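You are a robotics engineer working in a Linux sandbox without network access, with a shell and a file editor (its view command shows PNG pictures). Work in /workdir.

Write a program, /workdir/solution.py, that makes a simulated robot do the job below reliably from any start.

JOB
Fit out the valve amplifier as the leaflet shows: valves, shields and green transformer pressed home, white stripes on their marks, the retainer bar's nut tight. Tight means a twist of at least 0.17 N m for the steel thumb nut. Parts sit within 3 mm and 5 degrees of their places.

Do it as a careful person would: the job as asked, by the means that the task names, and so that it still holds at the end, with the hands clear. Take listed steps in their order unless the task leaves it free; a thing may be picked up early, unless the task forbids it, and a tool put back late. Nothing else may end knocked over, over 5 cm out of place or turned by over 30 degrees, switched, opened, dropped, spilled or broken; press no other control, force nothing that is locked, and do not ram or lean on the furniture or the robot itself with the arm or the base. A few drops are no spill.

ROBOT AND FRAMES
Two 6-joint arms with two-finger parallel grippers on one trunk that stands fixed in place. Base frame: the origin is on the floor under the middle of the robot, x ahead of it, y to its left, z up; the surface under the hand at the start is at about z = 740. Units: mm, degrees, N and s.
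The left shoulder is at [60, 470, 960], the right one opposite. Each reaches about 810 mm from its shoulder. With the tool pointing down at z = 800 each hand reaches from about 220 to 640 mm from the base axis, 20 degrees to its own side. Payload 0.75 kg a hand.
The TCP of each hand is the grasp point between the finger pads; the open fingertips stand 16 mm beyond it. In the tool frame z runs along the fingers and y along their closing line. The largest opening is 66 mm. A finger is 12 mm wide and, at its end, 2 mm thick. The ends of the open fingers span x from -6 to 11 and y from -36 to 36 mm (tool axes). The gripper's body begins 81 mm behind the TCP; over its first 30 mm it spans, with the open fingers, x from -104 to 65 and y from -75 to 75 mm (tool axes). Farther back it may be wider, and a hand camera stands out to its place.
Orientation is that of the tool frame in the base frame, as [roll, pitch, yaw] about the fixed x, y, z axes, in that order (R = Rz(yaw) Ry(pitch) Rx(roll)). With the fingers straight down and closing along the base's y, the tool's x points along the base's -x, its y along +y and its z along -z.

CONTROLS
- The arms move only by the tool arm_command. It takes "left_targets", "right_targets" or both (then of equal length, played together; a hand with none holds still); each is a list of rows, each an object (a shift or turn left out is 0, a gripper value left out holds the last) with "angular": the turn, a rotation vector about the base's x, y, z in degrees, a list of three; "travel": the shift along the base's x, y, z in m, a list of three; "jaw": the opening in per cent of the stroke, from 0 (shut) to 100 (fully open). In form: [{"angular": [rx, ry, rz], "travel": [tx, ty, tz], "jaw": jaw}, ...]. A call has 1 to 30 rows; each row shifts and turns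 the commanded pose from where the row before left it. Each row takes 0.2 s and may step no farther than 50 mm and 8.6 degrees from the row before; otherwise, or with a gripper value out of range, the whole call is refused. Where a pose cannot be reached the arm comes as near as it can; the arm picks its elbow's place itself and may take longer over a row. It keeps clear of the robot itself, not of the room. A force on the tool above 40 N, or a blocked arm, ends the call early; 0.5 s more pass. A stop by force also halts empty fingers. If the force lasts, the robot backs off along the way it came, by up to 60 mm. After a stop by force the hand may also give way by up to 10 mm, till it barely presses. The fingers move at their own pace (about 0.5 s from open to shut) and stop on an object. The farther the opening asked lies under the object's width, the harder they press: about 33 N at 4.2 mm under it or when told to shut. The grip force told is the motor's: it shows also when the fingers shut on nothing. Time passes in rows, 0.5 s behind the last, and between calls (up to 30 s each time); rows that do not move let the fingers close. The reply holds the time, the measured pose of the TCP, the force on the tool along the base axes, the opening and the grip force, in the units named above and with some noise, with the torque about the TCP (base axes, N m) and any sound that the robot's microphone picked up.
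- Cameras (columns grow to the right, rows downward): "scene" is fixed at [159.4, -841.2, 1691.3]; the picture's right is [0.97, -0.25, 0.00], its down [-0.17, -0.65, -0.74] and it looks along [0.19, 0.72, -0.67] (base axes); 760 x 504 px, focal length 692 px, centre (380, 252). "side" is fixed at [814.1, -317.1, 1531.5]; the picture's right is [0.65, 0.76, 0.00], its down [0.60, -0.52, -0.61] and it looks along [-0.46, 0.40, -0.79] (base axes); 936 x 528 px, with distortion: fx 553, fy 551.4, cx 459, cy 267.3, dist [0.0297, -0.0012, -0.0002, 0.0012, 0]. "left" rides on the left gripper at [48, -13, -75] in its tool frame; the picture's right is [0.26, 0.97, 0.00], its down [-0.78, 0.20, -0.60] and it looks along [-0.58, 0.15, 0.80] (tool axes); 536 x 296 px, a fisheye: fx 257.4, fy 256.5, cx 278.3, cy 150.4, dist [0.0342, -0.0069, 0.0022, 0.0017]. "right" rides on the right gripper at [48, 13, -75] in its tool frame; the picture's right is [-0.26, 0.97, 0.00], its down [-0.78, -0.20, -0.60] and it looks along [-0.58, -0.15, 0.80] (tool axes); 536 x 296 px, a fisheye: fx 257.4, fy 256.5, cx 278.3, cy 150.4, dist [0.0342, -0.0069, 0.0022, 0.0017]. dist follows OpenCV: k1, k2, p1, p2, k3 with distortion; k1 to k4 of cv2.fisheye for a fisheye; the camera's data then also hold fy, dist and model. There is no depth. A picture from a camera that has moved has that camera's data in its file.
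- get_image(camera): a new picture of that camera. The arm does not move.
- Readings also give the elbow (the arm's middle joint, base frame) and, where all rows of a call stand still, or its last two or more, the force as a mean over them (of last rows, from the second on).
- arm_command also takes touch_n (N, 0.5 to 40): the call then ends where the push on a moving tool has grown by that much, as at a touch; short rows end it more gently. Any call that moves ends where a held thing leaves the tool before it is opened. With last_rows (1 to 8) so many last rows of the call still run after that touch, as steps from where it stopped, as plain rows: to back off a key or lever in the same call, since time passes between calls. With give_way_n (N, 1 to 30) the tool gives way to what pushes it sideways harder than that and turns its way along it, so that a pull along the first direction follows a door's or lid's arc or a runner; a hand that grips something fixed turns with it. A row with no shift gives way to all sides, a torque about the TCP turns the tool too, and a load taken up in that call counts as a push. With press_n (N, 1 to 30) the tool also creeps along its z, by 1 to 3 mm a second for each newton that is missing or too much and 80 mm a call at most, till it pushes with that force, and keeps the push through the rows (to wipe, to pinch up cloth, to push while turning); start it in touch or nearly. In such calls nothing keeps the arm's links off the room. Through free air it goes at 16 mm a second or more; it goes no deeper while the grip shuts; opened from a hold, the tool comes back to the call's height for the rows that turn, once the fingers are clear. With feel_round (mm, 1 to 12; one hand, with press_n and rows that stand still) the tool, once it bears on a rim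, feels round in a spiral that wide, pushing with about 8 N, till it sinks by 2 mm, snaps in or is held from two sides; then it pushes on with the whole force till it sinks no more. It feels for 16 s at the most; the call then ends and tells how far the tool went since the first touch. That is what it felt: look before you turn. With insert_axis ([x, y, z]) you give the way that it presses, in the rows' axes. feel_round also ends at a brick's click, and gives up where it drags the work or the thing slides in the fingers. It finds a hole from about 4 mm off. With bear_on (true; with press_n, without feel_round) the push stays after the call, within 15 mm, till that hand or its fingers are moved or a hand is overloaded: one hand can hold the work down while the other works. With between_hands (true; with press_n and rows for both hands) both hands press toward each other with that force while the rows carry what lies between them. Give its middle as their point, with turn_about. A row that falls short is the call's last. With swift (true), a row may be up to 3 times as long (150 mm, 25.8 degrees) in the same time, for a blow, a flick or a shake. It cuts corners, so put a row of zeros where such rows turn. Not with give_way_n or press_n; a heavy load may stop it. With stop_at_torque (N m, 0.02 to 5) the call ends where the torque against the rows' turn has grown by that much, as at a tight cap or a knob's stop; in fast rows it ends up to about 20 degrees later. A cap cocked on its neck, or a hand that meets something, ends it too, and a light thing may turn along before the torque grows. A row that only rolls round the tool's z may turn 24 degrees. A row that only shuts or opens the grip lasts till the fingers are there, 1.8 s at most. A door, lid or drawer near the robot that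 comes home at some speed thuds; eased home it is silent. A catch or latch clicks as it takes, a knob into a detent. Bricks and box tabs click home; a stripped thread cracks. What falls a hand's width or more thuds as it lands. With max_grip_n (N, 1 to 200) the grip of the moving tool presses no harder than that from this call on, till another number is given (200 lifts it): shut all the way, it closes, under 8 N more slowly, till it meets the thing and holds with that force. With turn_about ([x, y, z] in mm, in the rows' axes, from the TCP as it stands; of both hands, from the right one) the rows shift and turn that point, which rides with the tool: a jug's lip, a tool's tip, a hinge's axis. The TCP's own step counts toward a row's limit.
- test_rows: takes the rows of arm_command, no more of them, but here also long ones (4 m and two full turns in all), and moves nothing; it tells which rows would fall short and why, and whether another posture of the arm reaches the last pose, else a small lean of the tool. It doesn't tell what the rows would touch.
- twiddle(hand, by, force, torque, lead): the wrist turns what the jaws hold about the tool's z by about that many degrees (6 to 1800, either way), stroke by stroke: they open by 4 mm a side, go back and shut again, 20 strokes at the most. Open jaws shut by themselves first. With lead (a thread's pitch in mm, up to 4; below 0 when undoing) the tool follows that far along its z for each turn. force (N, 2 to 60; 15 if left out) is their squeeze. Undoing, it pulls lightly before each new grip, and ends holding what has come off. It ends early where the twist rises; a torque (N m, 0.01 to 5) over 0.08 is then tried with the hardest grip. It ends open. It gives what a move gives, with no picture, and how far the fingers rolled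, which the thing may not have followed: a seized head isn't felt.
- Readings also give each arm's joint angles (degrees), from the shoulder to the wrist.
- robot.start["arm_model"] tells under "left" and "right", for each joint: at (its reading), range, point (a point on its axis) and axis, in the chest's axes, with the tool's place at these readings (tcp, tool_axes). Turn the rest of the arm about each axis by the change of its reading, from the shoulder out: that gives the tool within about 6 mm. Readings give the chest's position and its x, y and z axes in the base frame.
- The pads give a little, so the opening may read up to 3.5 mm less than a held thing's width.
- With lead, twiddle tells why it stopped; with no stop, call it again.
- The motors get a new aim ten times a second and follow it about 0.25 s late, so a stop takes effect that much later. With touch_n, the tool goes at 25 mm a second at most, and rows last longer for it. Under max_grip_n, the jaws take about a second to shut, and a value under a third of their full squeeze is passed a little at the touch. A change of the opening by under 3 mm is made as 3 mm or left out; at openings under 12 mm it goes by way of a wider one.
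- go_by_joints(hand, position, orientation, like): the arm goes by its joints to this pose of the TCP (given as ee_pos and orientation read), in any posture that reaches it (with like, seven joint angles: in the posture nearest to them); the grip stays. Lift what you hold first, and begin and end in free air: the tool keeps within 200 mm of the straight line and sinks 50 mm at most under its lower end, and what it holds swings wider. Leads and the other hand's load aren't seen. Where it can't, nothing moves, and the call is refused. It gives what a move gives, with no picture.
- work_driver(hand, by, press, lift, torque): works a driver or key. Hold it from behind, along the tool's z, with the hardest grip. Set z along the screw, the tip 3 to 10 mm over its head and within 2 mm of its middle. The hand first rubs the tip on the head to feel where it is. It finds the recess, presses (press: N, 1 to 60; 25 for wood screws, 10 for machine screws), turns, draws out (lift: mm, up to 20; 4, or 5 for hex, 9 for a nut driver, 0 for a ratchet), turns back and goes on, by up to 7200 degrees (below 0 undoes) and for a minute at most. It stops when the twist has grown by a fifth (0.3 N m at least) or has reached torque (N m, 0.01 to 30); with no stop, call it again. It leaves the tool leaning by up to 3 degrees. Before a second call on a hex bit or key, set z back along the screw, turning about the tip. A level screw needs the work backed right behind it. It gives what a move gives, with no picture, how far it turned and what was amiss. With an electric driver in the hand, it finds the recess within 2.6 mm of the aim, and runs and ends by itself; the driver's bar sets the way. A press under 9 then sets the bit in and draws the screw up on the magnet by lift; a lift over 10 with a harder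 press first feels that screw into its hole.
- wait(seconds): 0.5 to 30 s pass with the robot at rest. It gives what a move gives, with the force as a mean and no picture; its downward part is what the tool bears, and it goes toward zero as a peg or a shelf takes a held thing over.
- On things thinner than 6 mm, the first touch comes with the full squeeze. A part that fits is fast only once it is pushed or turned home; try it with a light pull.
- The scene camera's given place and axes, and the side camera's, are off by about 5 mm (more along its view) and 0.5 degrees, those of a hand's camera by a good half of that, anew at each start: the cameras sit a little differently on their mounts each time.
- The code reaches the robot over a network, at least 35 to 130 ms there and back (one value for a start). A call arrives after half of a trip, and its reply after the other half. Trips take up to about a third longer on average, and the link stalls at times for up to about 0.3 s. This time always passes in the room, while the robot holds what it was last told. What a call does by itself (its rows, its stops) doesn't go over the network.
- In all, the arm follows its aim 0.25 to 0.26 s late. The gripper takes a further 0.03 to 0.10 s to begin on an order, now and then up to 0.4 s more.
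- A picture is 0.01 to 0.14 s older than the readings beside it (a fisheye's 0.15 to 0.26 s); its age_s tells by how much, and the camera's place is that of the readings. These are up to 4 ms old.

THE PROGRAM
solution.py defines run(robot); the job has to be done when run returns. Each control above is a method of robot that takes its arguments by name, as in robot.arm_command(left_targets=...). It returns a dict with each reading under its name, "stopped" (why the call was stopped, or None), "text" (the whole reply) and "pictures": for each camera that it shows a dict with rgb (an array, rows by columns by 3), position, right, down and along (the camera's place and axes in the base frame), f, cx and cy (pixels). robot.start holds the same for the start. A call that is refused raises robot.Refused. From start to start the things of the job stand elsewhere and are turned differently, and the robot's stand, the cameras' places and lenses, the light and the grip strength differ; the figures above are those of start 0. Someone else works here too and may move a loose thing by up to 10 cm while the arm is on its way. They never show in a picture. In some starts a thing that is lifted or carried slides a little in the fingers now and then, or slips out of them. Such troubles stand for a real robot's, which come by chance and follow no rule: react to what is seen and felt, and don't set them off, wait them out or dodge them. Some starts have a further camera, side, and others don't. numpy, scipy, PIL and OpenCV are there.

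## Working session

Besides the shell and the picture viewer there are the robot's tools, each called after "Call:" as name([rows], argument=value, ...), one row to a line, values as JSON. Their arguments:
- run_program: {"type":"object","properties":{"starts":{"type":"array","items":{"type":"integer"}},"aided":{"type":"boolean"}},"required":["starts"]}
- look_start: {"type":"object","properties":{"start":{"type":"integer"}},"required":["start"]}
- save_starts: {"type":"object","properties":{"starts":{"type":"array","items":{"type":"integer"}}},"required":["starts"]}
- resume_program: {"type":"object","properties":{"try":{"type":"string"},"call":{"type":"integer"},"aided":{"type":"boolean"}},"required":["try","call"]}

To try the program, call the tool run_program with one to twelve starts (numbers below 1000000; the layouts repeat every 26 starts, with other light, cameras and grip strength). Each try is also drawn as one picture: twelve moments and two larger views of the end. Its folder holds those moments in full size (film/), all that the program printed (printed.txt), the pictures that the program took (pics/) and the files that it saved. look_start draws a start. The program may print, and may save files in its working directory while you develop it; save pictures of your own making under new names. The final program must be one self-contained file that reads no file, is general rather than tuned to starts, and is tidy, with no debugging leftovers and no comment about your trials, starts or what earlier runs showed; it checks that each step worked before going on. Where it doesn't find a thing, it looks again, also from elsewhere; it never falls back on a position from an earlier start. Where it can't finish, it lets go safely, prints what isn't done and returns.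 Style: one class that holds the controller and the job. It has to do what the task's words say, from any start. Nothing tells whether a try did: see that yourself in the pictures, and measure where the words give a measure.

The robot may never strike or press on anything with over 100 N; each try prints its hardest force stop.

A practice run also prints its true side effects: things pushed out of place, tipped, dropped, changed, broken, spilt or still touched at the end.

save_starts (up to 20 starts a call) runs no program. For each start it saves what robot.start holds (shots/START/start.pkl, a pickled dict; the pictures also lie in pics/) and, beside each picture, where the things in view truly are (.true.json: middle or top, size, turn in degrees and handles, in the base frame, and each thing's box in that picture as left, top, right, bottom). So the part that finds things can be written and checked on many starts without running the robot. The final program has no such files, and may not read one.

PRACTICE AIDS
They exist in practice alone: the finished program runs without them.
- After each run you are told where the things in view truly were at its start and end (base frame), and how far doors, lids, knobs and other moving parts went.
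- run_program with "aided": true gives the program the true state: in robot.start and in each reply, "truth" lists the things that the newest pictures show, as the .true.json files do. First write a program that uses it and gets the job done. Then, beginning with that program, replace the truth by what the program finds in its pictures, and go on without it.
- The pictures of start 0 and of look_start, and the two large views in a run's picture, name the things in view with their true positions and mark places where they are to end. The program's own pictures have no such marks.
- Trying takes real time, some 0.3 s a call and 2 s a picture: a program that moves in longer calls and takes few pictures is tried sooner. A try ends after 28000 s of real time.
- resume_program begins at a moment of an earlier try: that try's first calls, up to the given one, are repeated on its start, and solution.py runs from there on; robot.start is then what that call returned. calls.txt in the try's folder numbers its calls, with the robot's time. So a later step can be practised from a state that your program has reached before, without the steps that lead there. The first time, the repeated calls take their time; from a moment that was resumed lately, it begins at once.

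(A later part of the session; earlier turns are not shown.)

```bash
cd /workdir; cat dev/e18.py dev/harness.py dev/lib.py dev/feas2.py dev/tr4.py dev/vw.py dev/build.py dev/ed.py
```

```text
def checkpoint(robot):
    import glob, re
    t = robot.start['t']; best = None
    for p in sorted(glob.glob(f'/workdir/runs/*_start{here()}/printed.txt'), reverse=True):
        for name, call, tt in re.findall(r'dump (\S+) call (\d+) t (\S+)', open(p).read()):
            if abs(float(tt) - t) < .051: return load(robot, os.path.dirname(p) + f'/{name}.pkl')
def run(robot):
    watch(); t0 = time.time()
    if robot.start['t'] > 1:
        F, d = checkpoint(robot); upgrade(F)
        if not F.parts: F.take_stock(d['views'])
        if not F.failures: F.failures = dict.fromkeys(d['steps'], 0)
        F.failures = dict.fromkeys(F.failures, 0)
        del d
    else:
        F = Fitter(Spy(robot)); Log.quiet = True; views = F.survey(); dump(F, 'survey', views=views); Log.quiet = False; Log.views = []
        F.take_stock(views); del views
    try:
        F.work()
    except Exception:
        traceback.print_exc()
    dump(F, f'm{Log.k}', views=Log.views)
    F.withdraw()
    print('END', {k: v for k, v in F.failures.items() if v}, 'left', [s for s in F.failures if not F.filled(*s)], 'real %.0f cpu %.0f' % (time.time() - t0, time.process_time()))
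import pickle, time, traceback, os
np.set_printoptions(precision=2, suppress=True, linewidth=170)
class Spy:
    def __init__(s, robot, first=0):
        s.r = robot; s.start = robot.start; s.Refused = robot.Refused; s.n = first; s.log = []; s.trace = None; s.truth = robot.start.get('truth')
    def __getattr__(s, name):
        def call(**kw):
            o = getattr(s.r, name)(**kw); s.n += 1
            if 'heard' in o.get('text', ''): print('   HEARD', s.n, [l for l in o['text'].split('\n') if 'heard' in l])
            if o.get('stopped') and 'torque' not in o['stopped']: print('   STOPPED', s.n, o['stopped'][:90])
            if s.trace and name == 'arm_command': s.trace(o)
            if o.get('truth'): s.truth = o['truth']
            s.log.append((s.n, name, kw, {k: v for k, v in o.items() if k != 'pictures'}))
            return o
        return call
def slim(F, views):
    for v in views:
        v.layers = {}
def dump(F, name, **extra):
    d = {k: v for k, v in F.__dict__.items() if k != 'robot'}
    class P(pickle.Pickler):
        def reducer_override(self, o):
            if type(o) is Record and hasattr(o, 'layers'):
                st = dict(o.__dict__); st['layers'] = {}; st['rgb'] = np.clip(o.rgb, 0, 255).astype(np.uint8)
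                return Record, (), st
            return NotImplemented
    P(open(name + '.pkl', 'wb')).dump(dict(state=d, call=F.robot.n, log=F.robot.log, **extra)); F.robot.log = []
    print('dump', name, 'call', F.robot.n, 't', F.reply['t'])
def load(robot, path):
    d = pickle.load(open(path, 'rb')); F = Fitter.__new__(Fitter); F.__dict__.update(d['state']); F.robot = Spy(robot, d['call'])
    F.outlines = {}
    if not hasattr(F, 'field'): F.field = np.full(FIELD_SIZE, 99.0, np.float32)
    for a in F.arms.values():
        if not hasattr(a, 'aim'): a.aim = a.joints + a.lead; a.slid = np.zeros(6)
    for v in list(d.get('views', [])) + [s.view for s in F.sightings]:
        if v.rgb is not None: v.rgb = np.clip(np.rint(v.rgb), 0, 255).astype(np.uint8)
    return F, d
def truth_things(s):
    import glob, json
    th = {}
    for f in glob.glob(f'/workdir/shots/{s%26}/pics/*.true.json'):
        for t in json.load(open(f))['things']: th[(t['name'], tuple(t['centre']))] = t
    return list(th.values())
def from_truth(F, s):
    th = truth_things(s); a = [t for t in th if t['name'] == 'valve amplifier'][0]
    off = F.on_amp(0, 1, DECK)[:2] - a['centre'][:2]; F.parts = []; F.fixtures = []; F.body = F.body_cloud(); F.back = 680.
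    for t in th:
        k = {'large valve': 'large', 'small valve': 'small', 'green transformer': 'green', 'valve shield': 'shield', 'steel thumb nut': 'nut', 'retainer bar': 'bar'}.get(t['name'])
        c = np.array(t['centre'], float) + [*off, 0]; z = t['size']
        if k and k != 'bar': F.parts.append(Record(kind=k, c=c, t=t, solid=np.array([*c[:2], 0, 0, 0, z[0] / 2 if t['tilt'] < 45 else 30, t['foot_top_z'][1]])))
        elif k: F.parts.append(Record(kind=k, c=c, t=t, solid=np.array([*c[:2], t['yaw'], z[0] / 2, z[1] / 2, 0, t['foot_top_z'][1]])))
        elif t['name'] != 'valve amplifier': F.fixtures.append(np.array([*c[:2], t['yaw'], z[0] / 2, z[1] / 2, 0, t['foot_top_z'][1]]))
def recal(F):
    old = F.sightings; F.sightings = []
    for g in old: F.add_sighting(F.sight_amp(g.view, F.amp, (4, 2), (4, 2, 1.5)))
    F.calibrate(); F.calibrate()
def near(F, x, y): return min(F.parts, key=lambda p: np.hypot(p.c[0] - x, p.c[1] - y))
def closeup(F, arm, target, turn, lean, dist, off=22):
    target = np.array(target, float); axes = attitude(bearing(target - arm.shoulder) + turn, lean)
    for d in np.arange(dist, 300, 8.):
        place = target - axes @ (d * np.array([-np.sin(np.radians(off)), 0, np.cos(np.radians(off))]) + (48, 0, -75))
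        if F.inverse(arm, place, axes)[1] < 580 and F.clearance(arm, place, axes, arm.gap, F.solids(arm.holds), arm.holds and arm.holds.cloud) > 12:
            return F.joints_for(arm, place, axes)
def show(F, arm, tag=''):
    p, A = F.tool_pose(arm); r = F.reply; s = arm.side
    extra = [l for l in r['text'].split('\n') if not any(k in l for k in ('_ee_pos', '_orientation', '_force', '_torque', '_gripper', 'joint angles', '_elbow', 'chest', 'mean force', 'joints allow', 'stopped in')) and not l.startswith('t:')]
    print(f'{tag:10s} #{F.robot.n} t{r["t"]:.1f} pad', p + A @ PAD, 'lean %.1f roll %.1f head %.1f' % (np.degrees(np.arccos(-A[2, 2])), np.degrees(A[2, 1]), bearing(A[:, 1]) - 90), 'F', np.array(r[s + '_force']), 'tq %.1f %.1f Tz %.2f Tt %.2f' % (*tq_of(F, arm)[1:3], r[s + '_torque'][2], r[s + '_torque'] @ A[:, 2]), 'gap', arm.gap, r[s + '_gripper_force'], r['stopped'] or '', ' | '.join(extra))
def at(point, axes): return np.array(point, float) - axes @ PAD, axes
def lead_for(F, arm, force, point, joints=None):
    joints = arm.joints if joints is None else joints
    _, _, pts, dirs = F.forward(arm, joints + F.offsets(arm, joints))
    tq = np.sum(dirs * np.cross(point - pts, force), axis=1) / 1000
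    return tq / STIFFNESS + np.clip(tq / STIFFNESS * 3, -FRICTION, FRICTION)
def tru(F, name):
    F.robot.get_image(camera='side')
    c = min((F.tool_pose(a)[0] for a in F.arms.values()), key=lambda p: p[2])
    for t in sorted([t for t in F.robot.truth if name in t['name']], key=lambda t: np.linalg.norm(t['centre'] - c))[:1]: print('   truth', t['name'], t['centre'], t['yaw'], t['tilt'], t['foot_top_z'])
def cloud_for(arm, F, c, r, z0, z1):
    p, A = F.tool_pose(arm); pts = np.vstack([F.circle((c[0], c[1], z), r, 8)[0] for z in np.linspace(z0, z1, 5)]); return (pts - p) @ A
def slopes_of(F, arm, point):
    _, _, pts, dirs = F.forward(arm, arm.joints + F.offsets(arm, arm.joints))
    return np.radians(np.cross(dirs, point - pts).T)
def fine_change(F, arm, point, shift):
    S = slopes_of(F, arm, point) * (1, 1, 0, 1, 1, 0)
    return np.linalg.solve(S.T @ S + np.diag([0.05, 0.05, 1, 0.2, 0.05, 1]), S.T @ shift)
def bear(F, arm, point, base, force):
    tq = np.degrees(slopes_of(F, arm, point)).T @ (-UP * force) / 1000
    return base + tq / STIFFNESS + FRICTION * (0, 1, 0, 0, 0, 0)
def true_of(F, name, c):
    F.robot.get_image(camera='side')
    return sorted([t for t in F.robot.truth if name in t['name']], key=lambda t: np.linalg.norm(np.array(t['centre'][:2]) - c[:2]))[0]
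def xpick(F, arm, p, heading, lean, h, gap, views, r):
    c = p.c[:2]; A = attitude(heading, lean); foot, top = p.t['foot_top_z']
    F.travel(arm, F.joints_for(arm, *at([*c, top + 30], A))); F.set_jaw(arm, gap)
    F.move(arm, *at([*c, foot + h], A)); F.settle(arm, PAD, np.array([*c, foot + h])); show(F, arm, 'at'); views.append(F.look(arm))
    F.set_jaw(arm, 0); show(F, arm, 'shut'); views.append(F.look(arm))
    p.cloud = cloud_for(arm, F, c, r, foot, top); arm.holds = p; h = F.spot(arm)[2] - foot
    F.move(arm, *at([*c, foot + h + 60], A)); show(F, arm, 'up'); views.append(F.look(arm))
    return h
def xseek(F, arm, s, G, drop=2.5, calls=8, force=2.5, grow=1.2, r0=1.0):
    base = arm.joints + fine_change(F, arm, s, G - F.spot(arm) - 2.5 * UP)
    F.send(arm, [bear(F, arm, s, base, 1.5)], rest=2); out = [F.spot(arm) - G]; k = 0
    while F.spot(arm)[2] > G[2] - drop and k < calls:
        aims = []
        for u in np.arange(4 * k, 4 * k + 4) + 1:
            ch = fine_change(F, arm, s, (r0 + u / 12 * grow) * compass(np.array(u * 30.)))
            aims.append(bear(F, arm, s, base, force) + ch + np.sign(ch) * FRICTION * (1, 0, 0, 1, 1, 0) * .7)
        F.send(arm, aims); k += 1; out.append(F.spot(arm) - G)
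    print('   seek', *[o.round(1) for o in out])
def xpress(F, arm, s, name, forces=(4, 8, 12, 15, 18, 21, 24, 27, 30)):
    base = arm.joints.copy()
    for f in forces:
        F.send(arm, [bear(F, arm, s, base, f)], rest=2); show(F, arm, f'f{f}')
        if 'heard' in F.reply['text'] or F.reply['stopped']: break
    tru(F, name)
    F.send(arm, [arm.joints], rest=2); show(F, arm, 'relax')
def parts_from_truth(F):
    for p in F.parts:
        t = p.t; p.frame = spin(2, t['yaw']); p.foot = np.array([*p.c[:2], t['foot_top_z'][0]]); p.solid = F.solid_of(p.kind, p.foot, p.frame); p.home = None
def xmove(F, p, foot, frame, views, skip=()):
    so = F.solids(p); src = F.grip_tables(p.kind, p.foot, p.frame, so)
    so2 = F.solids(p, *skip); so2 = so2[(np.hypot(*(so2[:, :2] - foot[:2]).T) > 2) | (so2[:, 6] < 803) | (p.kind == 'bar')]
    dst = F.grip_tables(p.kind, foot, frame, so2); m = F.best_move(src, dst); arm = m.arm; sh = SHAPES[p.kind]
    i, j = m.source.merit[m.index].argmax(), m.target.merit[m.index].argmax()
    P, A = m.source.places[m.index][i], m.source.axes[m.index][i]; P2, A2 = m.target.places[m.index][j], m.target.axes[m.index][j]
    print(p.kind, arm.side, 'merit %.1f' % m.merit, sh.grips[m.index[0]], LEANS[m.index[1]], bearing(A[:, 1]) - 90, bearing(A2[:, 1]) - 90)
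    pad = np.array([PAD[0], 0, sh.depth])
    F.travel(arm, F.joints_for(arm, *F.raised(arm, F.joints_for(arm, P, A), P[2] + sh.height - sh.grips[m.index[0]][1] + 30))); F.set_jaw(arm, 2 * sh.radius + 16); views.append(F.look(arm))
    F.move(arm, P + 6 * UP, A); F.settle(arm, pad, P + A @ pad); show(F, arm, 'at'); views.append(F.look(arm))
    F.set_jaw(arm, 0); show(F, arm, 'shut'); views.append(F.look(arm))
    P, A1 = F.tool_pose(arm); p.cloud = (p.foot + F.cloud_of(p.kind) @ p.frame.T - P) @ A1; arm.holds = p
    p.infoot = (p.foot - P) @ A1; p.infoot[1] = 0
    F.move(arm, *F.raised(arm, arm.joints, P[2] + 50)); views.append(F.look(arm))
    return arm, A2
def xhover(F, arm, p, goal, A, views, name, up=25):
    F.travel(arm, F.joints_for(arm, goal + up * UP - A @ p.infoot, A), rest=2); views.append(F.look(arm))
    F.move(arm, goal + 4 * UP - A @ p.infoot, A); F.settle(arm, p.infoot, goal + 3 * UP, 0.4); show(F, arm, 'near'); views.append(F.look(arm)); tru(F, name)
    return F.spot(arm) - 3 * UP
def xdone(F, arm, p, foot, frame, views, name):
    F.set_jaw(arm, 2 * SHAPES[p.kind].radius + 12); arm.holds = None; p.foot, p.frame = foot, frame; p.solid = F.solid_of(p.kind, foot, frame); views.append(F.look(arm))
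    F.move(arm, *F.raised(arm, arm.joints, p.solid[6] + 40)); tru(F, name); views.append(F.look(arm))
def orbit(F, arm, centre, angle, step=5., rise=0., start=None):
    joints = arm.joints if start is None else start; P, A = F.tool_pose(arm, joints); path = []
    n = int(abs(angle) / step) + 1
    for u in np.arange(1, n + 1) / n:
        R = spin(2, angle * u); joints = F.joints_for(arm, centre + R @ (P - centre) + UP * rise * u, R @ A, joints); path.append(joints)
    return path
def xset(F, arm, p, foot, A, views, name):
    G = xhover(F, arm, p, foot, A, views, name)
    for k in range(4):
        pass; show(F, arm, 'down')
        if F.spot(arm)[2] < G[2] + .7: break
    tru(F, name); F.send(arm, [arm.joints]); xdone(F, arm, p, foot, np.eye(3), views, name)
def xinsert(F, arm, p, q, A, views, name, press=True):
    s = F.on_amp(*q, RIM + 1); G = xhover(F, arm, p, s, A, views, name)
    xseek(F, arm, s, G); show(F, arm, 'sought'); tru(F, name); views.append(F.look(arm))
    if press: xpress(F, arm, s, name)

def tracer(F, arm):
    def t(o):
        keep = (arm.joints, F.reply); F.take_readings(o); show(F, arm, '  .'); arm.joints, F.reply = keep
    F.robot.trace = t

def tq_of(F, arm):
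    P, A, pts, dirs = F.forward(arm, arm.joints); r = F.reply
    return -np.sum(dirs * (np.array(r[arm.side + '_torque']) + np.cross(P - 200 * A[:, 2] - pts, r[arm.side + '_force']) / 1000), 1)


def fmt(x, n=1): return np.array2string(np.round(np.asarray(x, float), n), separator=',').replace(' ', '')
class Log:
    depth = 0; views = []; quiet = False; nut = False; k = 0; cap = 5
def watch():
    def hook(name, after, before=None):
        f = getattr(Fitter, name)
        def g(self, *a, **k):
            n = getattr(self.robot, 'n', 0); st = before(self, *a, **k) if before else None
            try: r = f(self, *a, **k)
            except Trouble as e: print(f'  {name} raised: {e}'); raise
            m = after(self, r, st, *a, **k)
            if m and not Log.quiet: print(f'  #{self.robot.n} {name}({self.robot.n - n}) {m}')
            return r
        setattr(Fitter, name, g)
    def look(F, r, st, arm): Log.views.append(r); r.tag = len(Log.views) - 1; r.held = None
    hook('look', look)
    def nm(F, r, st, kind, spot):
        ax = r.part.frame.T @ r.axes
        return f'==== {kind} {spot}: {r.part.kind} at {fmt(r.part.foot, 0)} {r.arm.side} merit {r.merit:.1f} lean {np.degrees(np.arctan2(np.cross(ax[:, 1], UP) @ ax[:, 2], -ax[2, 2])):.0f} head {bearing(r.axes[:, 1]) - 90:.0f} h {((r.place + r.axes @ PAD - r.part.foot) @ r.part.frame)[2]:.0f} aside {r.aside and fmt(r.aside[0], 0)} t {F.reply["t"]:.0f}'
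    hook('next_move', nm)
    def cf(F, r, st, part, views, steps):
        views[-1].held = (part.kind, part.foot, part.frame)
        return f'v{views[-1].tag} score {part.score:.2f} moved {fmt(part.foot - st)} z {part.foot[2]:.1f} tilt {fmt(np.degrees(part.frame[:2, 2]))}'
    hook('confirm', cf, lambda F, part, views, steps: part.foot)
    def fit(F, r, st, *a, **k): Log.fit0 = getattr(Log, 'fit', r); Log.fit = r
    hook('fit', fit)
    def ins(F, r, st, arm, carried=True):
        p = arm.holds; r.held = (p.kind, p.foot, p.frame)
        return f'v{r.tag} share {Log.fit0.share:.2f}/{Log.fit.share:.2f} change {fmt((Log.fit0 if carried else Log.fit).change[:5])} gap {arm.gap}' + (f' SLIP {fmt(p.gripped[0] - st[0])}' if p.gripped is not st else '')
    hook('inspect', ins, lambda F, arm, *a: arm.holds.gripped)
    hook('read_stripe', lambda F, r, st, part, *a: part.kind in STRIPES and f'doubt {part.doubt:.1f} dir {bearing(part.frame[:, 0]):.1f} true {tdir(F, part)}')
    def sa(F, r, st, *a, **k): Log.sight = r
    hook('sight_amp', sa)
    def sg(F, r, st, views):
        r = views[-1].amp = views[-1].arm.amp
        return f'fit {Log.fit.share:.2f} share {Log.sight.share:.2f} n {Log.sight.count} off {fmt(r[0] - F.amp[0])} {fmt(untwist(r[1] @ F.amp[1].T))}' + err(F, views[-1].arm, r)
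    def err(F, arm, amp):
        p = arm.holds; T = F.robot.truth
        if not T or not p: return ''
        a = [t for t in T if t['name'] == 'valve amplifier']; foot, frame = F.held_pose(arm); c = foot + frame[:, 2] * SHAPES[p.kind].height / 2
        q = sorted([t for t in T if NAMES[p.kind].split()[0] in t['name']], key=lambda t: np.linalg.norm(t['centre'] - c))
        if not a or not q: return ''
        a, q = a[0], q[0]; tr = spin(2, -a['yaw']) @ (np.array(q['centre']) - [*a['centre'][:2], DECK]) + (0, 1, 0); es = (c - amp[0]) @ amp[1]
        return f' | true-est (tool x,y,z) {fmt((amp[1] @ (tr - es)) @ spin(2, bearing(F.tool_pose(arm)[1][:, 1]) - 90))} tilt {q["tilt"]} est {fmt(np.degrees((amp[1].T @ frame)[:2, 2]))}'
    hook('sight_again', sg)
    def se(F, r, st, arm, point, goal, within=1.2, height=1.8):
        m = F.spot(arm, point) - goal
        if np.hypot(*m[:2]) > within or abs(m[2]) > height: return 'MISS ' + fmt(m)
    hook('settle', se)
    hook('touch_down', lambda F, r, st, arm, point, goal, *a: fmt(F.spot(arm, point) - goal))
    hook('regrip', lambda F, r, st, arm, foot, frame, angle: f'{angle:.0f} gap {arm.gap}')
    hook('aim_over', lambda F, r, st, arm, point, goal: fmt(F.spot(arm, point) - goal))
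    hook('seek', lambda F, r, st, arm, point, goal, *a: f'{r} {fmt(F.spot(arm, point) - goal)}')
    hook('lower', lambda F, r, st, arm, point, goal, *a: not r and f'{r} {fmt(F.spot(arm, point) - goal)}')
    hook('press', lambda F, r, st, arm, point, goal: f'{r} {fmt(F.spot(arm, point) - goal)}')
    def sw(F, r, st, arm, foot, frame, angle, **k):
        m = f'{angle:.1f} turn {F.turn_of(arm, arm.holds, frame):.1f} off {fmt(F.spot(arm, arm.holds.inside[0]) - foot)} Tz {F.reply[arm.side + "_torque"][2]:.2f}'
        if arm.holds.kind == 'nut' and F.robot.truth and Log.nut:
            F.robot.get_image(camera='side'); m += ' ' + ' '.join(f"{t['name'][:9]} {fmt(t['centre'], 0)} {t['yaw']}" for t in F.robot.truth if t['name'][:5] in ('steel', 'retai') or 'valve ampl' in t['name']) + ' large ' + str([t['centre'][2] for t in F.robot.truth if 'large' in t['name']])
        return m
    hook('swivel', sw)
    def pre(F, kind, spot):
        if sum(F.failures.values()) > Log.cap: raise RuntimeError('cap')
        dump(F, f'm{Log.k}', views=Log.views); Log.views = []; Log.k += 1
    def state(F, r, st, kind, spot):
        return 'state ' + ' '.join(f"{t['name'][:2] + t['name'].split()[-1][:2]}:{t['centre'][2]:.0f}" + (f"/{t['yaw']:.0f}" if t['name'][:2] in ('la', 'gr', 're') or 'ampl' in t['name'] else '') + (f"~{t['tilt']}" if t['tilt'] else '') for t in F.robot.truth or [] if t['centre'][2] > 815 and t['name'][:5] in ('large', 'small', 'green', 'valve', 'retai', 'steel'))
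    hook('advance', state, pre)
    hook('look_again', lambda F, r, st: ' '.join(f'{p.kind}{fmt(p.foot, 0)}{p.score:.2f}' for p in F.loose()))
    hook('take_stock', lambda F, r, st, views: ' '.join(f'{p.kind}{fmt(p.foot, 0)}{p.score:.2f}' for p in F.loose()))
    sus = Fitter.suspect
    Fitter.suspect = staticmethod(lambda parts: (print('   SUSPECTS', [(p.kind, p.seat) for p in parts]), sus(parts)))
    hook('stroke', lambda F, r, st, arm, foot, frame, angle: r and f'STOP {F.reply["stopped"]} turned {wrap(F.turn_of(arm, arm.holds, frame) - st):.0f} ' + sw(F, r, st, arm, foot, frame, angle), lambda F, arm, foot, frame, angle: F.turn_of(arm, arm.holds, frame))
def tdir(F, p):
    q = sorted([t for t in F.robot.truth or [] if NAMES[p.kind].split()[0] in t['name']], key=lambda t: np.linalg.norm(t['centre'] - p.foot - 30 * UP))
    return q and (wrap(q[0]['yaw'] - 90), q[0]['tilt'])
def upgrade(F):
    for k, v in dict(lost=[], rounds=0, failures={}).items(): F.__dict__.setdefault(k, v)
    F.sounds = []
    for p in F.parts:
        if not hasattr(p, 'doubt'): p.doubt = 5. if p.stripe_known else np.inf
        for k, v in dict(seat=p.home, others=None, turned=0., tried=[]).items(): p.__dict__.setdefault(k, v)
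    for a in F.arms.values():
        a.__dict__.setdefault('amp', F.amp)
        if not hasattr(a, 'view'): a.view = [s.view for s in F.sightings if s.view.arm is a][-1]
def here():
    return int(os.getcwd().split('start')[-1].split('_')[0])
import sys,os,pickle,time,json,glob
sys.path.insert(0,os.path.dirname(os.path.abspath(__file__)))
import build
open('/tmp/core_%d.py'%os.getpid(),'w').write(build.core())
exec(compile(build.core(),'/tmp/core_%d.py'%os.getpid(),'exec'))
from mont import mont
np.set_printoptions(precision=2, suppress=True, linewidth=170)
class Fake:
    Refused=Exception
    def __init__(s,start): s.start=start
def things(s):
    th={}
    for f in glob.glob(f'/workdir/shots/{s%26}/pics/*.true.json'):
        for t in json.load(open(f))['things']: th[(t['name'],tuple(t['centre']))]=t
    return list(th.values())
def draw(view,pts,col=(0,255,255),im=None,k=3):
    if im is None: im=cv2.resize(np.clip(view.rgb,0,255).astype(np.uint8),None,fx=k,fy=k,interpolation=cv2.INTER_CUBIC)
    for p in np.reshape(pts,(-1,2)):
        if np.all(np.abs(p)<5000): cv2.circle(im,tuple(np.rint((p+.5)*k-.5).astype(int).tolist()),1,col,-1)
    return im
exec(open(os.path.dirname(os.path.abspath(__file__))+'/harness.py').read())
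def get(path):
    F,d=load(Fake({}),path); return F,d
def slab(views,O,U,W,ur,vr,res,grid=10,gamma=.65):
    uu,vv=np.meshgrid(np.arange(*ur,res),np.arange(vr[1],vr[0],-res)); P=np.array(O,float)+uu[...,None]*U+vv[...,None]*W; ims=[]
    for v in views:
        uv=Fitter.project(v,P).astype(np.float32); ims.append(cv2.remap(v.rgb,uv[...,0],uv[...,1],cv2.INTER_CUBIC))
    im=(255*np.clip(np.median(ims,0)/255,0,1)**gamma).astype(np.uint8).copy()
    if not grid: return im
    for g in range(int(np.ceil(ur[0]/grid))*grid,int(ur[1]),grid):
        x=int(round((g-ur[0])/res)); cv2.putText(im,str(g),(x-8,12),0,.3,(0,255,255))
        for g2 in range(int(np.ceil(vr[0]/grid))*grid,int(vr[1]),grid): cv2.circle(im,(x,int(round((vr[1]-g2)/res))),1,(0,255,255),-1)
    for g in range(int(np.ceil(vr[0]/grid))*grid,int(vr[1]),grid): cv2.putText(im,str(g),(1,int(round((vr[1]-g)/res))+3),0,.3,(0,255,255))
    return im
def sideview(v,P,w,zr,res,z0=740,**k):
    d=np.r_[P[:2],0]-v.place; U=unit(np.array([d[1],-d[0],0])); return slab([v],[P[0],P[1],z0],U,UP,(-w,w),zr,res,**k)
def save(im,path='/tmp/m.png'): cv2.imwrite(path,np.ascontiguousarray(im[...,::-1]))

KIND={'large valve': 'large', 'small valve': 'small', 'green transformer': 'green', 'valve shield': 'shield', 'steel thumb nut': 'nut', 'retainer bar': 'bar', 'valve rack':'rack','wooden rest':'rest'}
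SURV=sorted(glob.glob('/workdir/runs/03[12]_start*/survey.pkl'),key=lambda p:int(p.split('start')[1].split('/')[0]))
def sno(p): return int(p.split('start')[1].split('/')[0])
def truth_in(F,s):
    th=things(s); a=[t for t in th if t['name']=='valve amplifier'][0]; dy=wrap(bearing(F.amp[1][:,0])-a['yaw']); R=spin(2,dy*.5); out=[]
    for t in th:
        if t['name'] in KIND:
            c=F.on_amp(0,1,0)*(1,1,0)+R@(np.array(t['centre'],float)-[*a['centre'][:2],0]); out.append(Record(kind=KIND[t['name']],c=c,t=t))
    return out
def overlay(v,kind,foot,frame,k=4,pad=14,gamma=.7,pose=None):
    place=v.place
    E=Fitter.outline(kind,(place-foot)@frame); uv=np.vstack([Fitter.project(v,foot+p[x]@frame.T) for p,_,_,x in E])
    im=cv2.resize((255*np.clip(v.rgb/235,0,1)**gamma).astype(np.uint8),None,fx=k,fy=k,interpolation=cv2.INTER_CUBIC); draw(v,uv,(255,0,255),im,k)
    a=np.clip(uv.min(0)-pad,0,None).astype(int)*k; b=np.clip(uv.max(0)+pad,20,None).astype(int)*k
    return im[min(a[1],im.shape[0]-8):b[1],min(a[0],im.shape[1]-8):b[0]]
def crops(F,V,c,n=5,half=55,size=260):
    c=np.array(c,float); L=[]
    for v in V:
        uv=F.project(v,c[None]); 
        if F.sample(F.layer(v,'open'),uv)[0]>.99: L.append((np.linalg.norm(c-v.place),v))
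    out=[]
    for d,v in sorted(L,key=lambda e:e[0])[:n]:
        e=unit(c-v.place); U=unit(np.cross(e,[1,0,0.01])); W=np.cross(U,e)
        out.append(slab([Record(**{**v.__dict__,'rgb':v.rgb.astype(np.float32)})],c,U,W,(-half,half),(-half,half),2*half/size,grid=0,gamma=.75))
    return out
from lib import *
def world(s):
    F,d=get('/workdir/runs/031_start0/survey.pkl'); F.sightings=[]
    for a in F.arms.values(): a.error[:]=0
    th=things(s); a=[t for t in th if t['name']=='valve amplifier'][0]
    F.amp=(np.array([*a['centre'][:2],DECK])-spin(2,a['yaw'])@(0,1,0),spin(2,a['yaw'])); F.parts=[]; F.fixtures=[]; rng=np.random.default_rng(s)
    for t in th:
        k=KIND.get(t['name']); c=np.array(t['centre'],float); z=t['size']
        if k in SHAPES:
            fr=spin(2,t['yaw']-90*(k in STRIPES)) if t['tilt']<45 else spin(2,rng.uniform(0,360))@spin(1,90)
            p=Record(kind=k,foot=c-fr[:,2]*SHAPES[k].height/2,frame=fr,home=None,stripe_known=k in STRIPES,moves=0,misses=0); p.solid=F.solid_of(k,p.foot,fr); F.parts.append(p)
        elif t['name']!='valve amplifier': F.fixtures.append(np.array([*c[:2],t['yaw'],z[0]/2,z[1]/2,0,t['foot_top_z'][1]+8*(k=='rest')]))
    P=np.array([p.foot for p in F.parts]); F.middle=(P[:,1].min()+P[:,1].max())/2; F.back=P[:,0].max()+45; F.front=237 if P[:,0].min()<310 else 290
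    return F
if __name__=='__main__':
  for s in map(int,sys.argv[1:]):
    t0=time.process_time(); F=world(s)
    valves=F.in_order([(k,q) for k in SOCKETS for q in SOCKETS[k]]); steps=valves+F.in_order([('shield',q) for q in SOCKETS['small']],valves)+[('bar',POST),('nut',POST)]; out=[]
    for k,q in steps:
        if not F.loose(k): out.append(k+' none'); continue
        for _ in range(6):
            m=F.next_move(k,q); p=m.part; ax=p.frame.T@m.axes; lean=np.degrees(np.arccos(-ax[2,2]))*np.sign(-ax[2,0]+1e-9)
            out.append('%s%s%s %.0f/%.0f'%('>' if m.aside else '',p.kind[:2],m.arm.side[0].upper(),m.merit,lean))
            p.foot,p.frame=m.aside or F.home_pose(k,q); p.solid=F.solid_of(p.kind,p.foot,p.frame); p.moves+=1
            if not m.aside: p.home=q; break
    print(s,'%.0fs yaw%.0f'%(time.process_time()-t0,bearing(F.amp[1][:,0])),' | '.join(out),flush=True)
from lib import *
F,d=get(glob.glob('/workdir/runs/'+sys.argv[1]+'.pkl')[0]); a,b=int(sys.argv[2]),int(sys.argv[3])
for n,name,kw,r in d['log']:
    if n>b or n<a: continue
    if name=='get_image':
        T=r.get('truth') or []; print(n,'image',kw,[(t['name'][:7],t['centre'][2],t['tilt']) for t in T if t['centre'][2]>815 and 'ampl' not in t['name']]); continue
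    side='left' if 'left_targets' in kw else 'right'; arm=F.arms[side]
    F.take_readings(r); P,A=F.tool_pose(arm); rows=kw.get(arm.side+'_targets',[]); f=lambda v,n=1:' '.join(f'%6.{n}f'%x for x in v)
    print(n,side[0],'%2d'%len(rows),'cmd',f(sum(np.array(x['travel'])*1000 for x in rows)),'| pad',f(P+A@PAD),'| F',f(r[arm.side+'_force']),'Tz %5.2f'%r[side+'_torque'][2],'| tq/k',f(tq_of(F,arm)/STIFFNESS,2),'gap',arm.gap,[l for l in r['text'].split('\n') if 'heard' in l] or '', r['stopped'] or '')
    if len(sys.argv)>4: print(r['text'])
from lib import *
def pic(F,v,k=2,ov=True):
    im=cv2.resize((255*np.clip(v.rgb/240,0,1)**.75).astype(np.uint8),None,fx=k,fy=k,interpolation=cv2.INTER_CUBIC)
    if ov and getattr(v,'held',None):
        kind,foot,frame=v.held; E=Fitter.outline(kind,(v.place-foot)@frame); draw(v,np.vstack([Fitter.project(v,foot+p[x]@frame.T) for p,_,_,x in E]),(255,0,255),im,k)
    if ov and getattr(v,'amp',None):
        E=F.amp_outline((v.place-v.amp[0])@v.amp[1]); draw(v,Fitter.project(v,v.amp[0]+np.vstack([e[0] for e in E])@v.amp[1].T),(0,255,255),im,k)
    return im
if __name__=='__main__':
    F,d=get(glob.glob('/workdir/runs/'+sys.argv[1]+'.pkl')[0]); V=d['views']; idx=[int(a) for a in sys.argv[3:]] or range(len(V))
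    mont([pic(F,V[i]) for i in idx],'/tmp/m.png',int(sys.argv[2]),min(1,1.75/int(sys.argv[2])),list(idx))
import glob,sys,os
root=os.path.dirname(os.path.abspath(__file__))+'/..'
def core(): return ''.join(open(f).read() for f in sorted(glob.glob(root+'/src/[0-8]*.py')))
if __name__=='__main__':
    tail=open(root+'/dev/harness.py').read()+''.join(open(f).read() for f in sys.argv[1:]) if len(sys.argv)>1 else open(root+'/src/99_run.py').read()
    open(root+'/solution.py','w').write(core().rstrip()+'\n\n\n'+tail)
    compile(open(root+'/solution.py').read(),'solution.py','exec')
def sub(path, old, new):
    path='/workdir/'+path; s=open(path).read(); assert s.count(old)==1, (path, s.count(old), old); open(path,'w').write(s.replace(old,new,1))
def fn(path, name, new):
    """replace a whole method"""
    import re
    path='/workdir/'+path; s=open(path).read()
    m=re.search(r'^(    @staticmethod\n)?    def '+name+r'\(.*?(?=^    def |^    @static|^    # ---|\Z)', s, re.S|re.M); assert m, name
    tail='\n' if m.end()<len(s) and new.strip() else ''
    open(path,'w').write(s[:m.start()]+(new.strip('\n')+'\n' if new.strip() else '')+tail+s[m.end():])
```

```bash
cd /workdir/runs; cut -c1-210 044_start4/printed.txt | grep -v "^dump" | awk '/====/{n++} n>=3' | head -150
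```

```text
  #147 next_move(0) ==== small (-78.0, -41.0): small at [316.,-89.,749.] right merit 1.6 lean 60 head -76 h 29 aside [277.,-26.,740.] t 243
  #152 confirm(0) v0 score 0.63 moved [-0.,-1.7,0.7] z 750.2 tilt [18.1,-54.4]
  #156 confirm(0) v1 score 0.76 moved [-0.4,-0.1,0.2] z 750.4 tilt [18.7,-54.2]
  #159 inspect(1) v2 share 0.53/0.56 change [0.,0.6,0.,-0.,0.] gap 19.4
  #162 inspect(1) v3 share 0.53/0.71 change [0.,0.5,0.6,0.2,-0.] gap 19.4
  #168 touch_down(5) [2.2,3.1,3.]
  #171 advance(24) state vaam:822/-89 smva:824 smva:824
  #171 next_move(0) ==== small (-78.0, -41.0): small at [279.,-23.,737.] left merit 10.4 lean 10 head -133 h 43 aside None t 294
  advance raised: the right arm was stopped: out of reach
small valve: the right arm was stopped: out of reach
  #174 next_move(0) ==== small (-78.0, -41.0): small at [279.,-23.,737.] left merit 10.2 lean 5 head 39 h 35 aside None t 305
  advance raised: the right arm was stopped: out of reach
small valve: the right arm was stopped: out of reach
  #177 next_move(0) ==== small (-78.0, -41.0): small at [279.,-23.,737.] left merit 10.0 lean 0 head -163 h 35 aside None t 317
  #180 confirm(0) v0 score 0.43 moved [0.,0.,0.] z 737.0 tilt [0.,0.]
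  advance raised: a small valve is not where it was
small valve: a small valve is not where it was
  look_again raised: the right arm was stopped: out of reach
  advance raised: the right arm was stopped: out of reach
green transformer: the right arm was stopped: out of reach
  #258 confirm(0) v28 score 1.07 moved [-0.,-0.9,0.4] z 751.4 tilt [0.1,-0.7]
  #258 confirm(0) v29 score 1.14 moved [-0.,-0.4,0.3] z 751.6 tilt [0.,0.5]
  #258 confirm(0) v31 score 1.10 moved [0.1,0.1,0.] z 740.4 tilt [-0.1,0.]
  #258 confirm(0) v27 score 1.07 moved [0.3,0.1,0.] z 740.2 tilt [-0.,0.1]
  #258 confirm(0) v31 score 1.23 moved [-0.,-0.3,-0.1] z 739.4 tilt [0.1,0.2]
  #258 confirm(0) v31 score 1.19 moved [-0.,-0.2,0.2] z 739.5 tilt [0.1,0.]
  #258 confirm(0) v31 score 1.16 moved [-0.3,-0.3,0.1] z 739.3 tilt [0.2,0.3]
  #258 confirm(0) v31 score 1.22 moved [0.1,-0.4,0.5] z 739.5 tilt [-0.2,-0.]
  #258 look_again(73) bar[314.,-211.,751.]1.07 green[393.,-202.,752.]1.14 large[579.,-44.,740.]1.10 large[627.,-194.,740.]1.07 shield[319.,23.,739.]1.23 shield[340.,-70.,739.]1.19 shield[306.,78.,739.]1.16 nut[
  #258 next_move(0) ==== green (80.0, -41.0): green at [393.,-202.,752.] right merit 10.5 lean 15 head 89 h 42 aside None t 436
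  #261 confirm(0) v32 score 1.03 moved [0.2,-0.5,0.2] z 751.8 tilt [-0.1,0.5]
  #266 confirm(0) v33 score 1.18 moved [0.3,0.7,-1.2] z 750.7 tilt [-0.3,0.5]
  #266 read_stripe(0) doubt 4.4 dir -161.2 true (-159.0, 0)
  #271 inspect(1) v34 share 0.81/0.81 change [-0.1,0.6,-0.9,0.5,0.] gap 31.9
  #273 inspect(1) v35 share 0.89/0.89 change [-0.,-0.5,-1.,-0.,-0.] gap 31.9
  #273 sight_again(0) fit 0.89 share 0.86 n 96 off [0.3,-0.3,0.2] [0.4,-0.3,-0.1] | true-est (tool x,y,z) [-2.1,-0.,1.] tilt 1 est [-0.4,-0.3]
  #275 inspect(1) v36 share 0.82/0.82 change [-0.1,-0.6,-0.5,0.9,0.] gap 31.9
  #275 sight_again(0) fit 0.82 share 0.84 n 145 off [0.5,-0.2,0.2] [0.5,-0.4,-0.2] | true-est (tool x,y,z) [-1.7,0.5,0.5] tilt 1 est [0.2,0.8]
  #280 aim_over(4) [-0.5,0.1,1.5]
  #283 touch_down(3) [-1.,-1.6,-4.6]
  #285 touch_down(2) [0.9,1.8,1.5]
  #286 inspect(1) v37 share 0.82/0.64 change [-0.1,-0.2,-1.3,-0.5,-0.] gap 31.9
  #286 read_stripe(0) doubt 4.4 dir -179.3 true (-176.0, 2)
  #296 regrip(10) -60 gap 31.8
  #297 inspect(1) v38 share 0.64/0.52 change [0.2,-0.1,0.7,-0.3,-0.] gap 31.8
  #297 read_stripe(0) doubt 1.0 dir -175.5 true (-176.0, 2)
  #298 swivel(1) -2.8 turn 0.4 off [0.4,-0.7,0.9] Tz 0.09
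  #299 inspect(1) v39 share 0.52/0.57 change [0.2,-0.,0.5,-0.1,-0.] gap 31.8
  #299 read_stripe(0) doubt 1.0 dir -177.6 true (-179.0, 2)
  #301 touch_down(2) [1.6,0.8,2.2]
   HEARD 303 ['heard: snap']
  #303 press(2) True [1.2,0.6,-1.2]
  #306 advance(121) state vaam:822/-89 smva:824 smva:824 grtr:823/-89
  #306 next_move(0) ==== large (0.0, 41.0): large at [627.,-194.,740.] right merit 10.3 lean 30 head 67 h 59 aside [277.,144.,740.] t 516
  #309 confirm(0) v0 score 1.03 moved [-0.4,0.2,-0.2] z 740.0 tilt [0.,-0.1]
  #316 confirm(0) v1 score 1.14 moved [-0.8,-0.2,0.5] z 740.5 tilt [-0.,-0.2]
  #316 read_stripe(0) doubt 0.9 dir -123.7 true (-125.0, 0)
  #319 inspect(1) v2 share 0.74/0.74 change [-0.1,0.4,0.6,-0.3,0.] gap 31.3
  #321 inspect(1) v3 share 0.81/0.81 change [-0.,1.2,0.,-0.5,0.] gap 31.3
  #325 touch_down(3) [2.3,6.3,12.1]
  #328 advance(22) state vaam:822/-89 smva:824 smva:824 grtr:823/-89
  #328 next_move(0) ==== large (0.0, 41.0): large at [579.,-44.,740.] right merit 8.3 lean 30 head 50 h 74 aside [327.,124.,740.] t 559
  #331 confirm(0) v0 score 1.03 moved [-0.3,0.3,-0.4] z 740.0 tilt [-0.,-0.2]
  #336 confirm(0) v1 score 1.19 moved [-0.4,-0.4,1.1] z 741.1 tilt [-0.2,-0.4]
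  #336 read_stripe(0) doubt 3.3 dir -100.0 true (-102.0, 0)
  #339 inspect(1) v2 share 0.81/0.81 change [0.1,-0.,0.4,0.,-0.1] gap 31.4
  #341 inspect(1) v3 share 0.67/0.67 change [-0.,1.2,0.2,0.2,0.] gap 31.4
  #346 touch_down(4) [2.8,2.3,13.3]
  #349 advance(21) state vaam:822/-89 smva:824 smva:824 grtr:823/-89
  #349 next_move(0) ==== large (0.0, 41.0): large at [330.,126.,741.] left merit 8.5 lean 20 head -15 h 74 aside None t 597
  #354 confirm(0) v0 score 0.45 moved [-1.9,4.3,-1.3] z 740.0 tilt [0.,-0.]
  #360 confirm(0) v1 score 0.93 moved [3.4,-1.7,-0.5] z 739.6 tilt [-0.3,0.]
  #360 read_stripe(0) doubt 3.3 dir -52.5 true (-55.0, 0)
  #366 inspect(1) v2 share 0.71/0.71 change [0.1,0.1,1.1,0.9,-0.] gap 31.5
  #368 inspect(1) v3 share 0.78/0.78 change [-0.1,0.6,0.8,1.1,0.1] gap 31.5
  #368 sight_again(0) fit 0.78 share 0.76 n 102 off [0.8,-0.8,-0.4] [-1.2,0.2,0.] | true-est (tool x,y,z) [-2.,1.1,-2.6] tilt 12 est [12.,4.2]
  #370 inspect(1) v4 share 0.66/0.68 change [-0.2,0.5,0.6,1.2,0.1] gap 31.5
  #370 sight_again(0) fit 0.68 share 0.66 n 149 off [0.9,-1.3,-1.7] [-0.8,-0.4,0.1] | true-est (tool x,y,z) [0.2,-0.9,-1.8] tilt 1 est [-0.2,0.6]
  #372 aim_over(1) [0.6,-0.5,1.9]
  #375 touch_down(3) [-0.2,0.1,-1.2]
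  #378 touch_down(3) [2.4,-2.5,3.5]
  #379 inspect(1) v5 share 0.68/0.43 change [0.,0.2,1.5,0.2,0.1] gap 31.4
  #379 read_stripe(0) doubt 3.3 dir -103.0 true (-105.0, 2)
  #380 swivel(1) -44.0 turn 31.5 off [-4.6,-3.1,1.3] Tz 0.18
  #392 settle(1) MISS [-1.1,0.8,-1.9]
  #393 regrip(13) 80 gap 31.5
  #394 swivel(1) -51.2 turn -19.7 off [-2.9,-2.6,-0.1] Tz 0.12
  #406 regrip(12) 51 gap 31.3
  #407 inspect(1) v6 share 0.43/0.34 change [-0.1,0.4,-0.1,1.1,0.1] gap 31.3
  #407 read_stripe(0) doubt 1.0 dir 158.2 true (161.0, 1)
  #418 regrip(11) -36 gap 31.5
  #419 swivel(1) 23.7 turn 0.1 off [0.4,0.8,0.] Tz -0.06
  #420 inspect(1) v7 share 0.34/0.54 change [-0.1,0.8,0.1,1.,0.] gap 31.5
  #420 read_stripe(0) doubt 1.2 dir -178.0 true (-175.0, 1)
  #422 touch_down(2) [3.5,0.6,1.7]
   HEARD 426 ['heard: snap']
  #426 press(4) True [1.1,2.3,-1.7]
  #429 advance(80) state vaam:822/-89 lava:840/-85 smva:824 smva:824 grtr:823/-89
  #429 next_move(0) ==== large (74.0, 41.0): large at [279.,150.,740.] right merit 9.2 lean 30 head -263 h 59 aside None t 719
  #434 confirm(0) v0 score 1.17 moved [-0.1,1.1,-0.1] z 740.0 tilt [-0.1,-0.1]
  #441 confirm(0) v1 score 1.16 moved [0.2,-0.3,0.1] z 740.1 tilt [-0.2,-0.]
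  #441 read_stripe(0) doubt 0.9 dir -91.2 true (-92.0, 0)
  #444 inspect(1) v2 share 0.78/0.78 change [0.2,1.3,-0.1,-0.4,-0.1] gap 31.3
  #446 inspect(1) v3 share 0.76/0.76 change [0.1,0.8,0.2,-0.5,-0.] gap 31.3
  #446 sight_again(0) fit 0.76 share 0.86 n 89 off [2.1,1.7,0.1] [0.5,-0.7,-0.1] | true-est (tool x,y,z) [2.,-1.6,-0.7] tilt 12 est [-11.6,3.2]
  #448 inspect(1) v4 share 0.60/0.60 change [-0.1,0.1,0.1,-0.3,0.] gap 31.3
  #448 sight_again(0) fit 0.60 share 0.62 n 110 off [0.5,2.3,-1.6] [0.,0.4,0.7] | true-est (tool x,y,z) [3.8,-0.9,-2.4] tilt 1 est [0.6,-0.5]
  #451 aim_over(1) [1.4,0.5,6.5]
  #454 touch_down(3) [-0.2,1.,7.2]
  #460 seek(6) True [-1.1,-3.7,-3.9]
  #463 touch_down(3) [0.3,0.5,4.7]
  #464 inspect(1) v5 share 0.60/0.63 change [0.1,0.3,-0.4,0.5,-0.1] gap 31.3
  #464 read_stripe(0) doubt 0.9 dir -111.7 true (-112.0, 2)
  #465 swivel(1) -54.0 turn 11.8 off [-0.6,1.1,-0.4] Tz 0.09
  #477 regrip(12) 24 gap 31.3
  #478 swivel(1) -11.8 turn 0.1 off [-0.4,-0.,0.1] Tz 0.08
  #479 inspect(1) v6 share 0.63/0.74 change [-0.4,0.2,-0.,0.3,0.1] gap 31.3
  #479 read_stripe(0) doubt 1.1 dir -177.5 true (-178.0, 0)
  #481 touch_down(2) [0.9,2.2,1.9]
   HEARD 485 ['heard: snap']
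  #485 press(4) True [-0.8,0.7,-1.8]
  #488 advance(59) state vaam:822/-89 lava:840/-85 lava:840/-89 smva:824 smva:824 grtr:823/-89
  #488 next_move(0) ==== small (-78.0, -41.0): small at [287.,-75.,753.] left merit -5.5 lean 75 head -253 h 28 aside None t 815
  advance raised: neither hand can take the small valve to its place
small valve: neither hand can take the small valve to its place
  #489 next_move(0) ==== small (-78.0, -41.0): small at [287.,-75.,753.] left merit -5.5 lean 75 head -253 h 28 aside None t 829
  advance raised: neither hand can take the small valve to its place
small valve: neither hand can take the small valve to its place
Traceback (most recent call last):
  File "solution.py", line 2202, in run
    F.work()
    ~~~~~~^^
  File "solution.py", line 1900, in work
    self.advance(*step)
    ~~~~~~~~~~~~^^^^^^^
  File "solution.py", line 2105, in g
    n = getattr(self.robot, 'n', 0); st = before(self, *a, **k) if before else None
                                          ~~~~~~^^^^^^^^^^^^^^^
  File "solution.py", line 2160, in pre
    if sum(F.failures.values()) > Log.cap: raise RuntimeError('cap')
                                           ^^^^^^^^^^^^^^^^^^^^^^^^^
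RuntimeError: cap
END {('small', (-78.0, -41.0)): 5, ('green', (80.0, -41.0)): 1} left [('small', (-78.0, -41.0)), ('shield', (26.0, -41.0)), ('shield', (-26.0, -41.0)), ('shield', (-78.0, -41.0)), ('bar', (37.0, 41.0)), ('nut',
```

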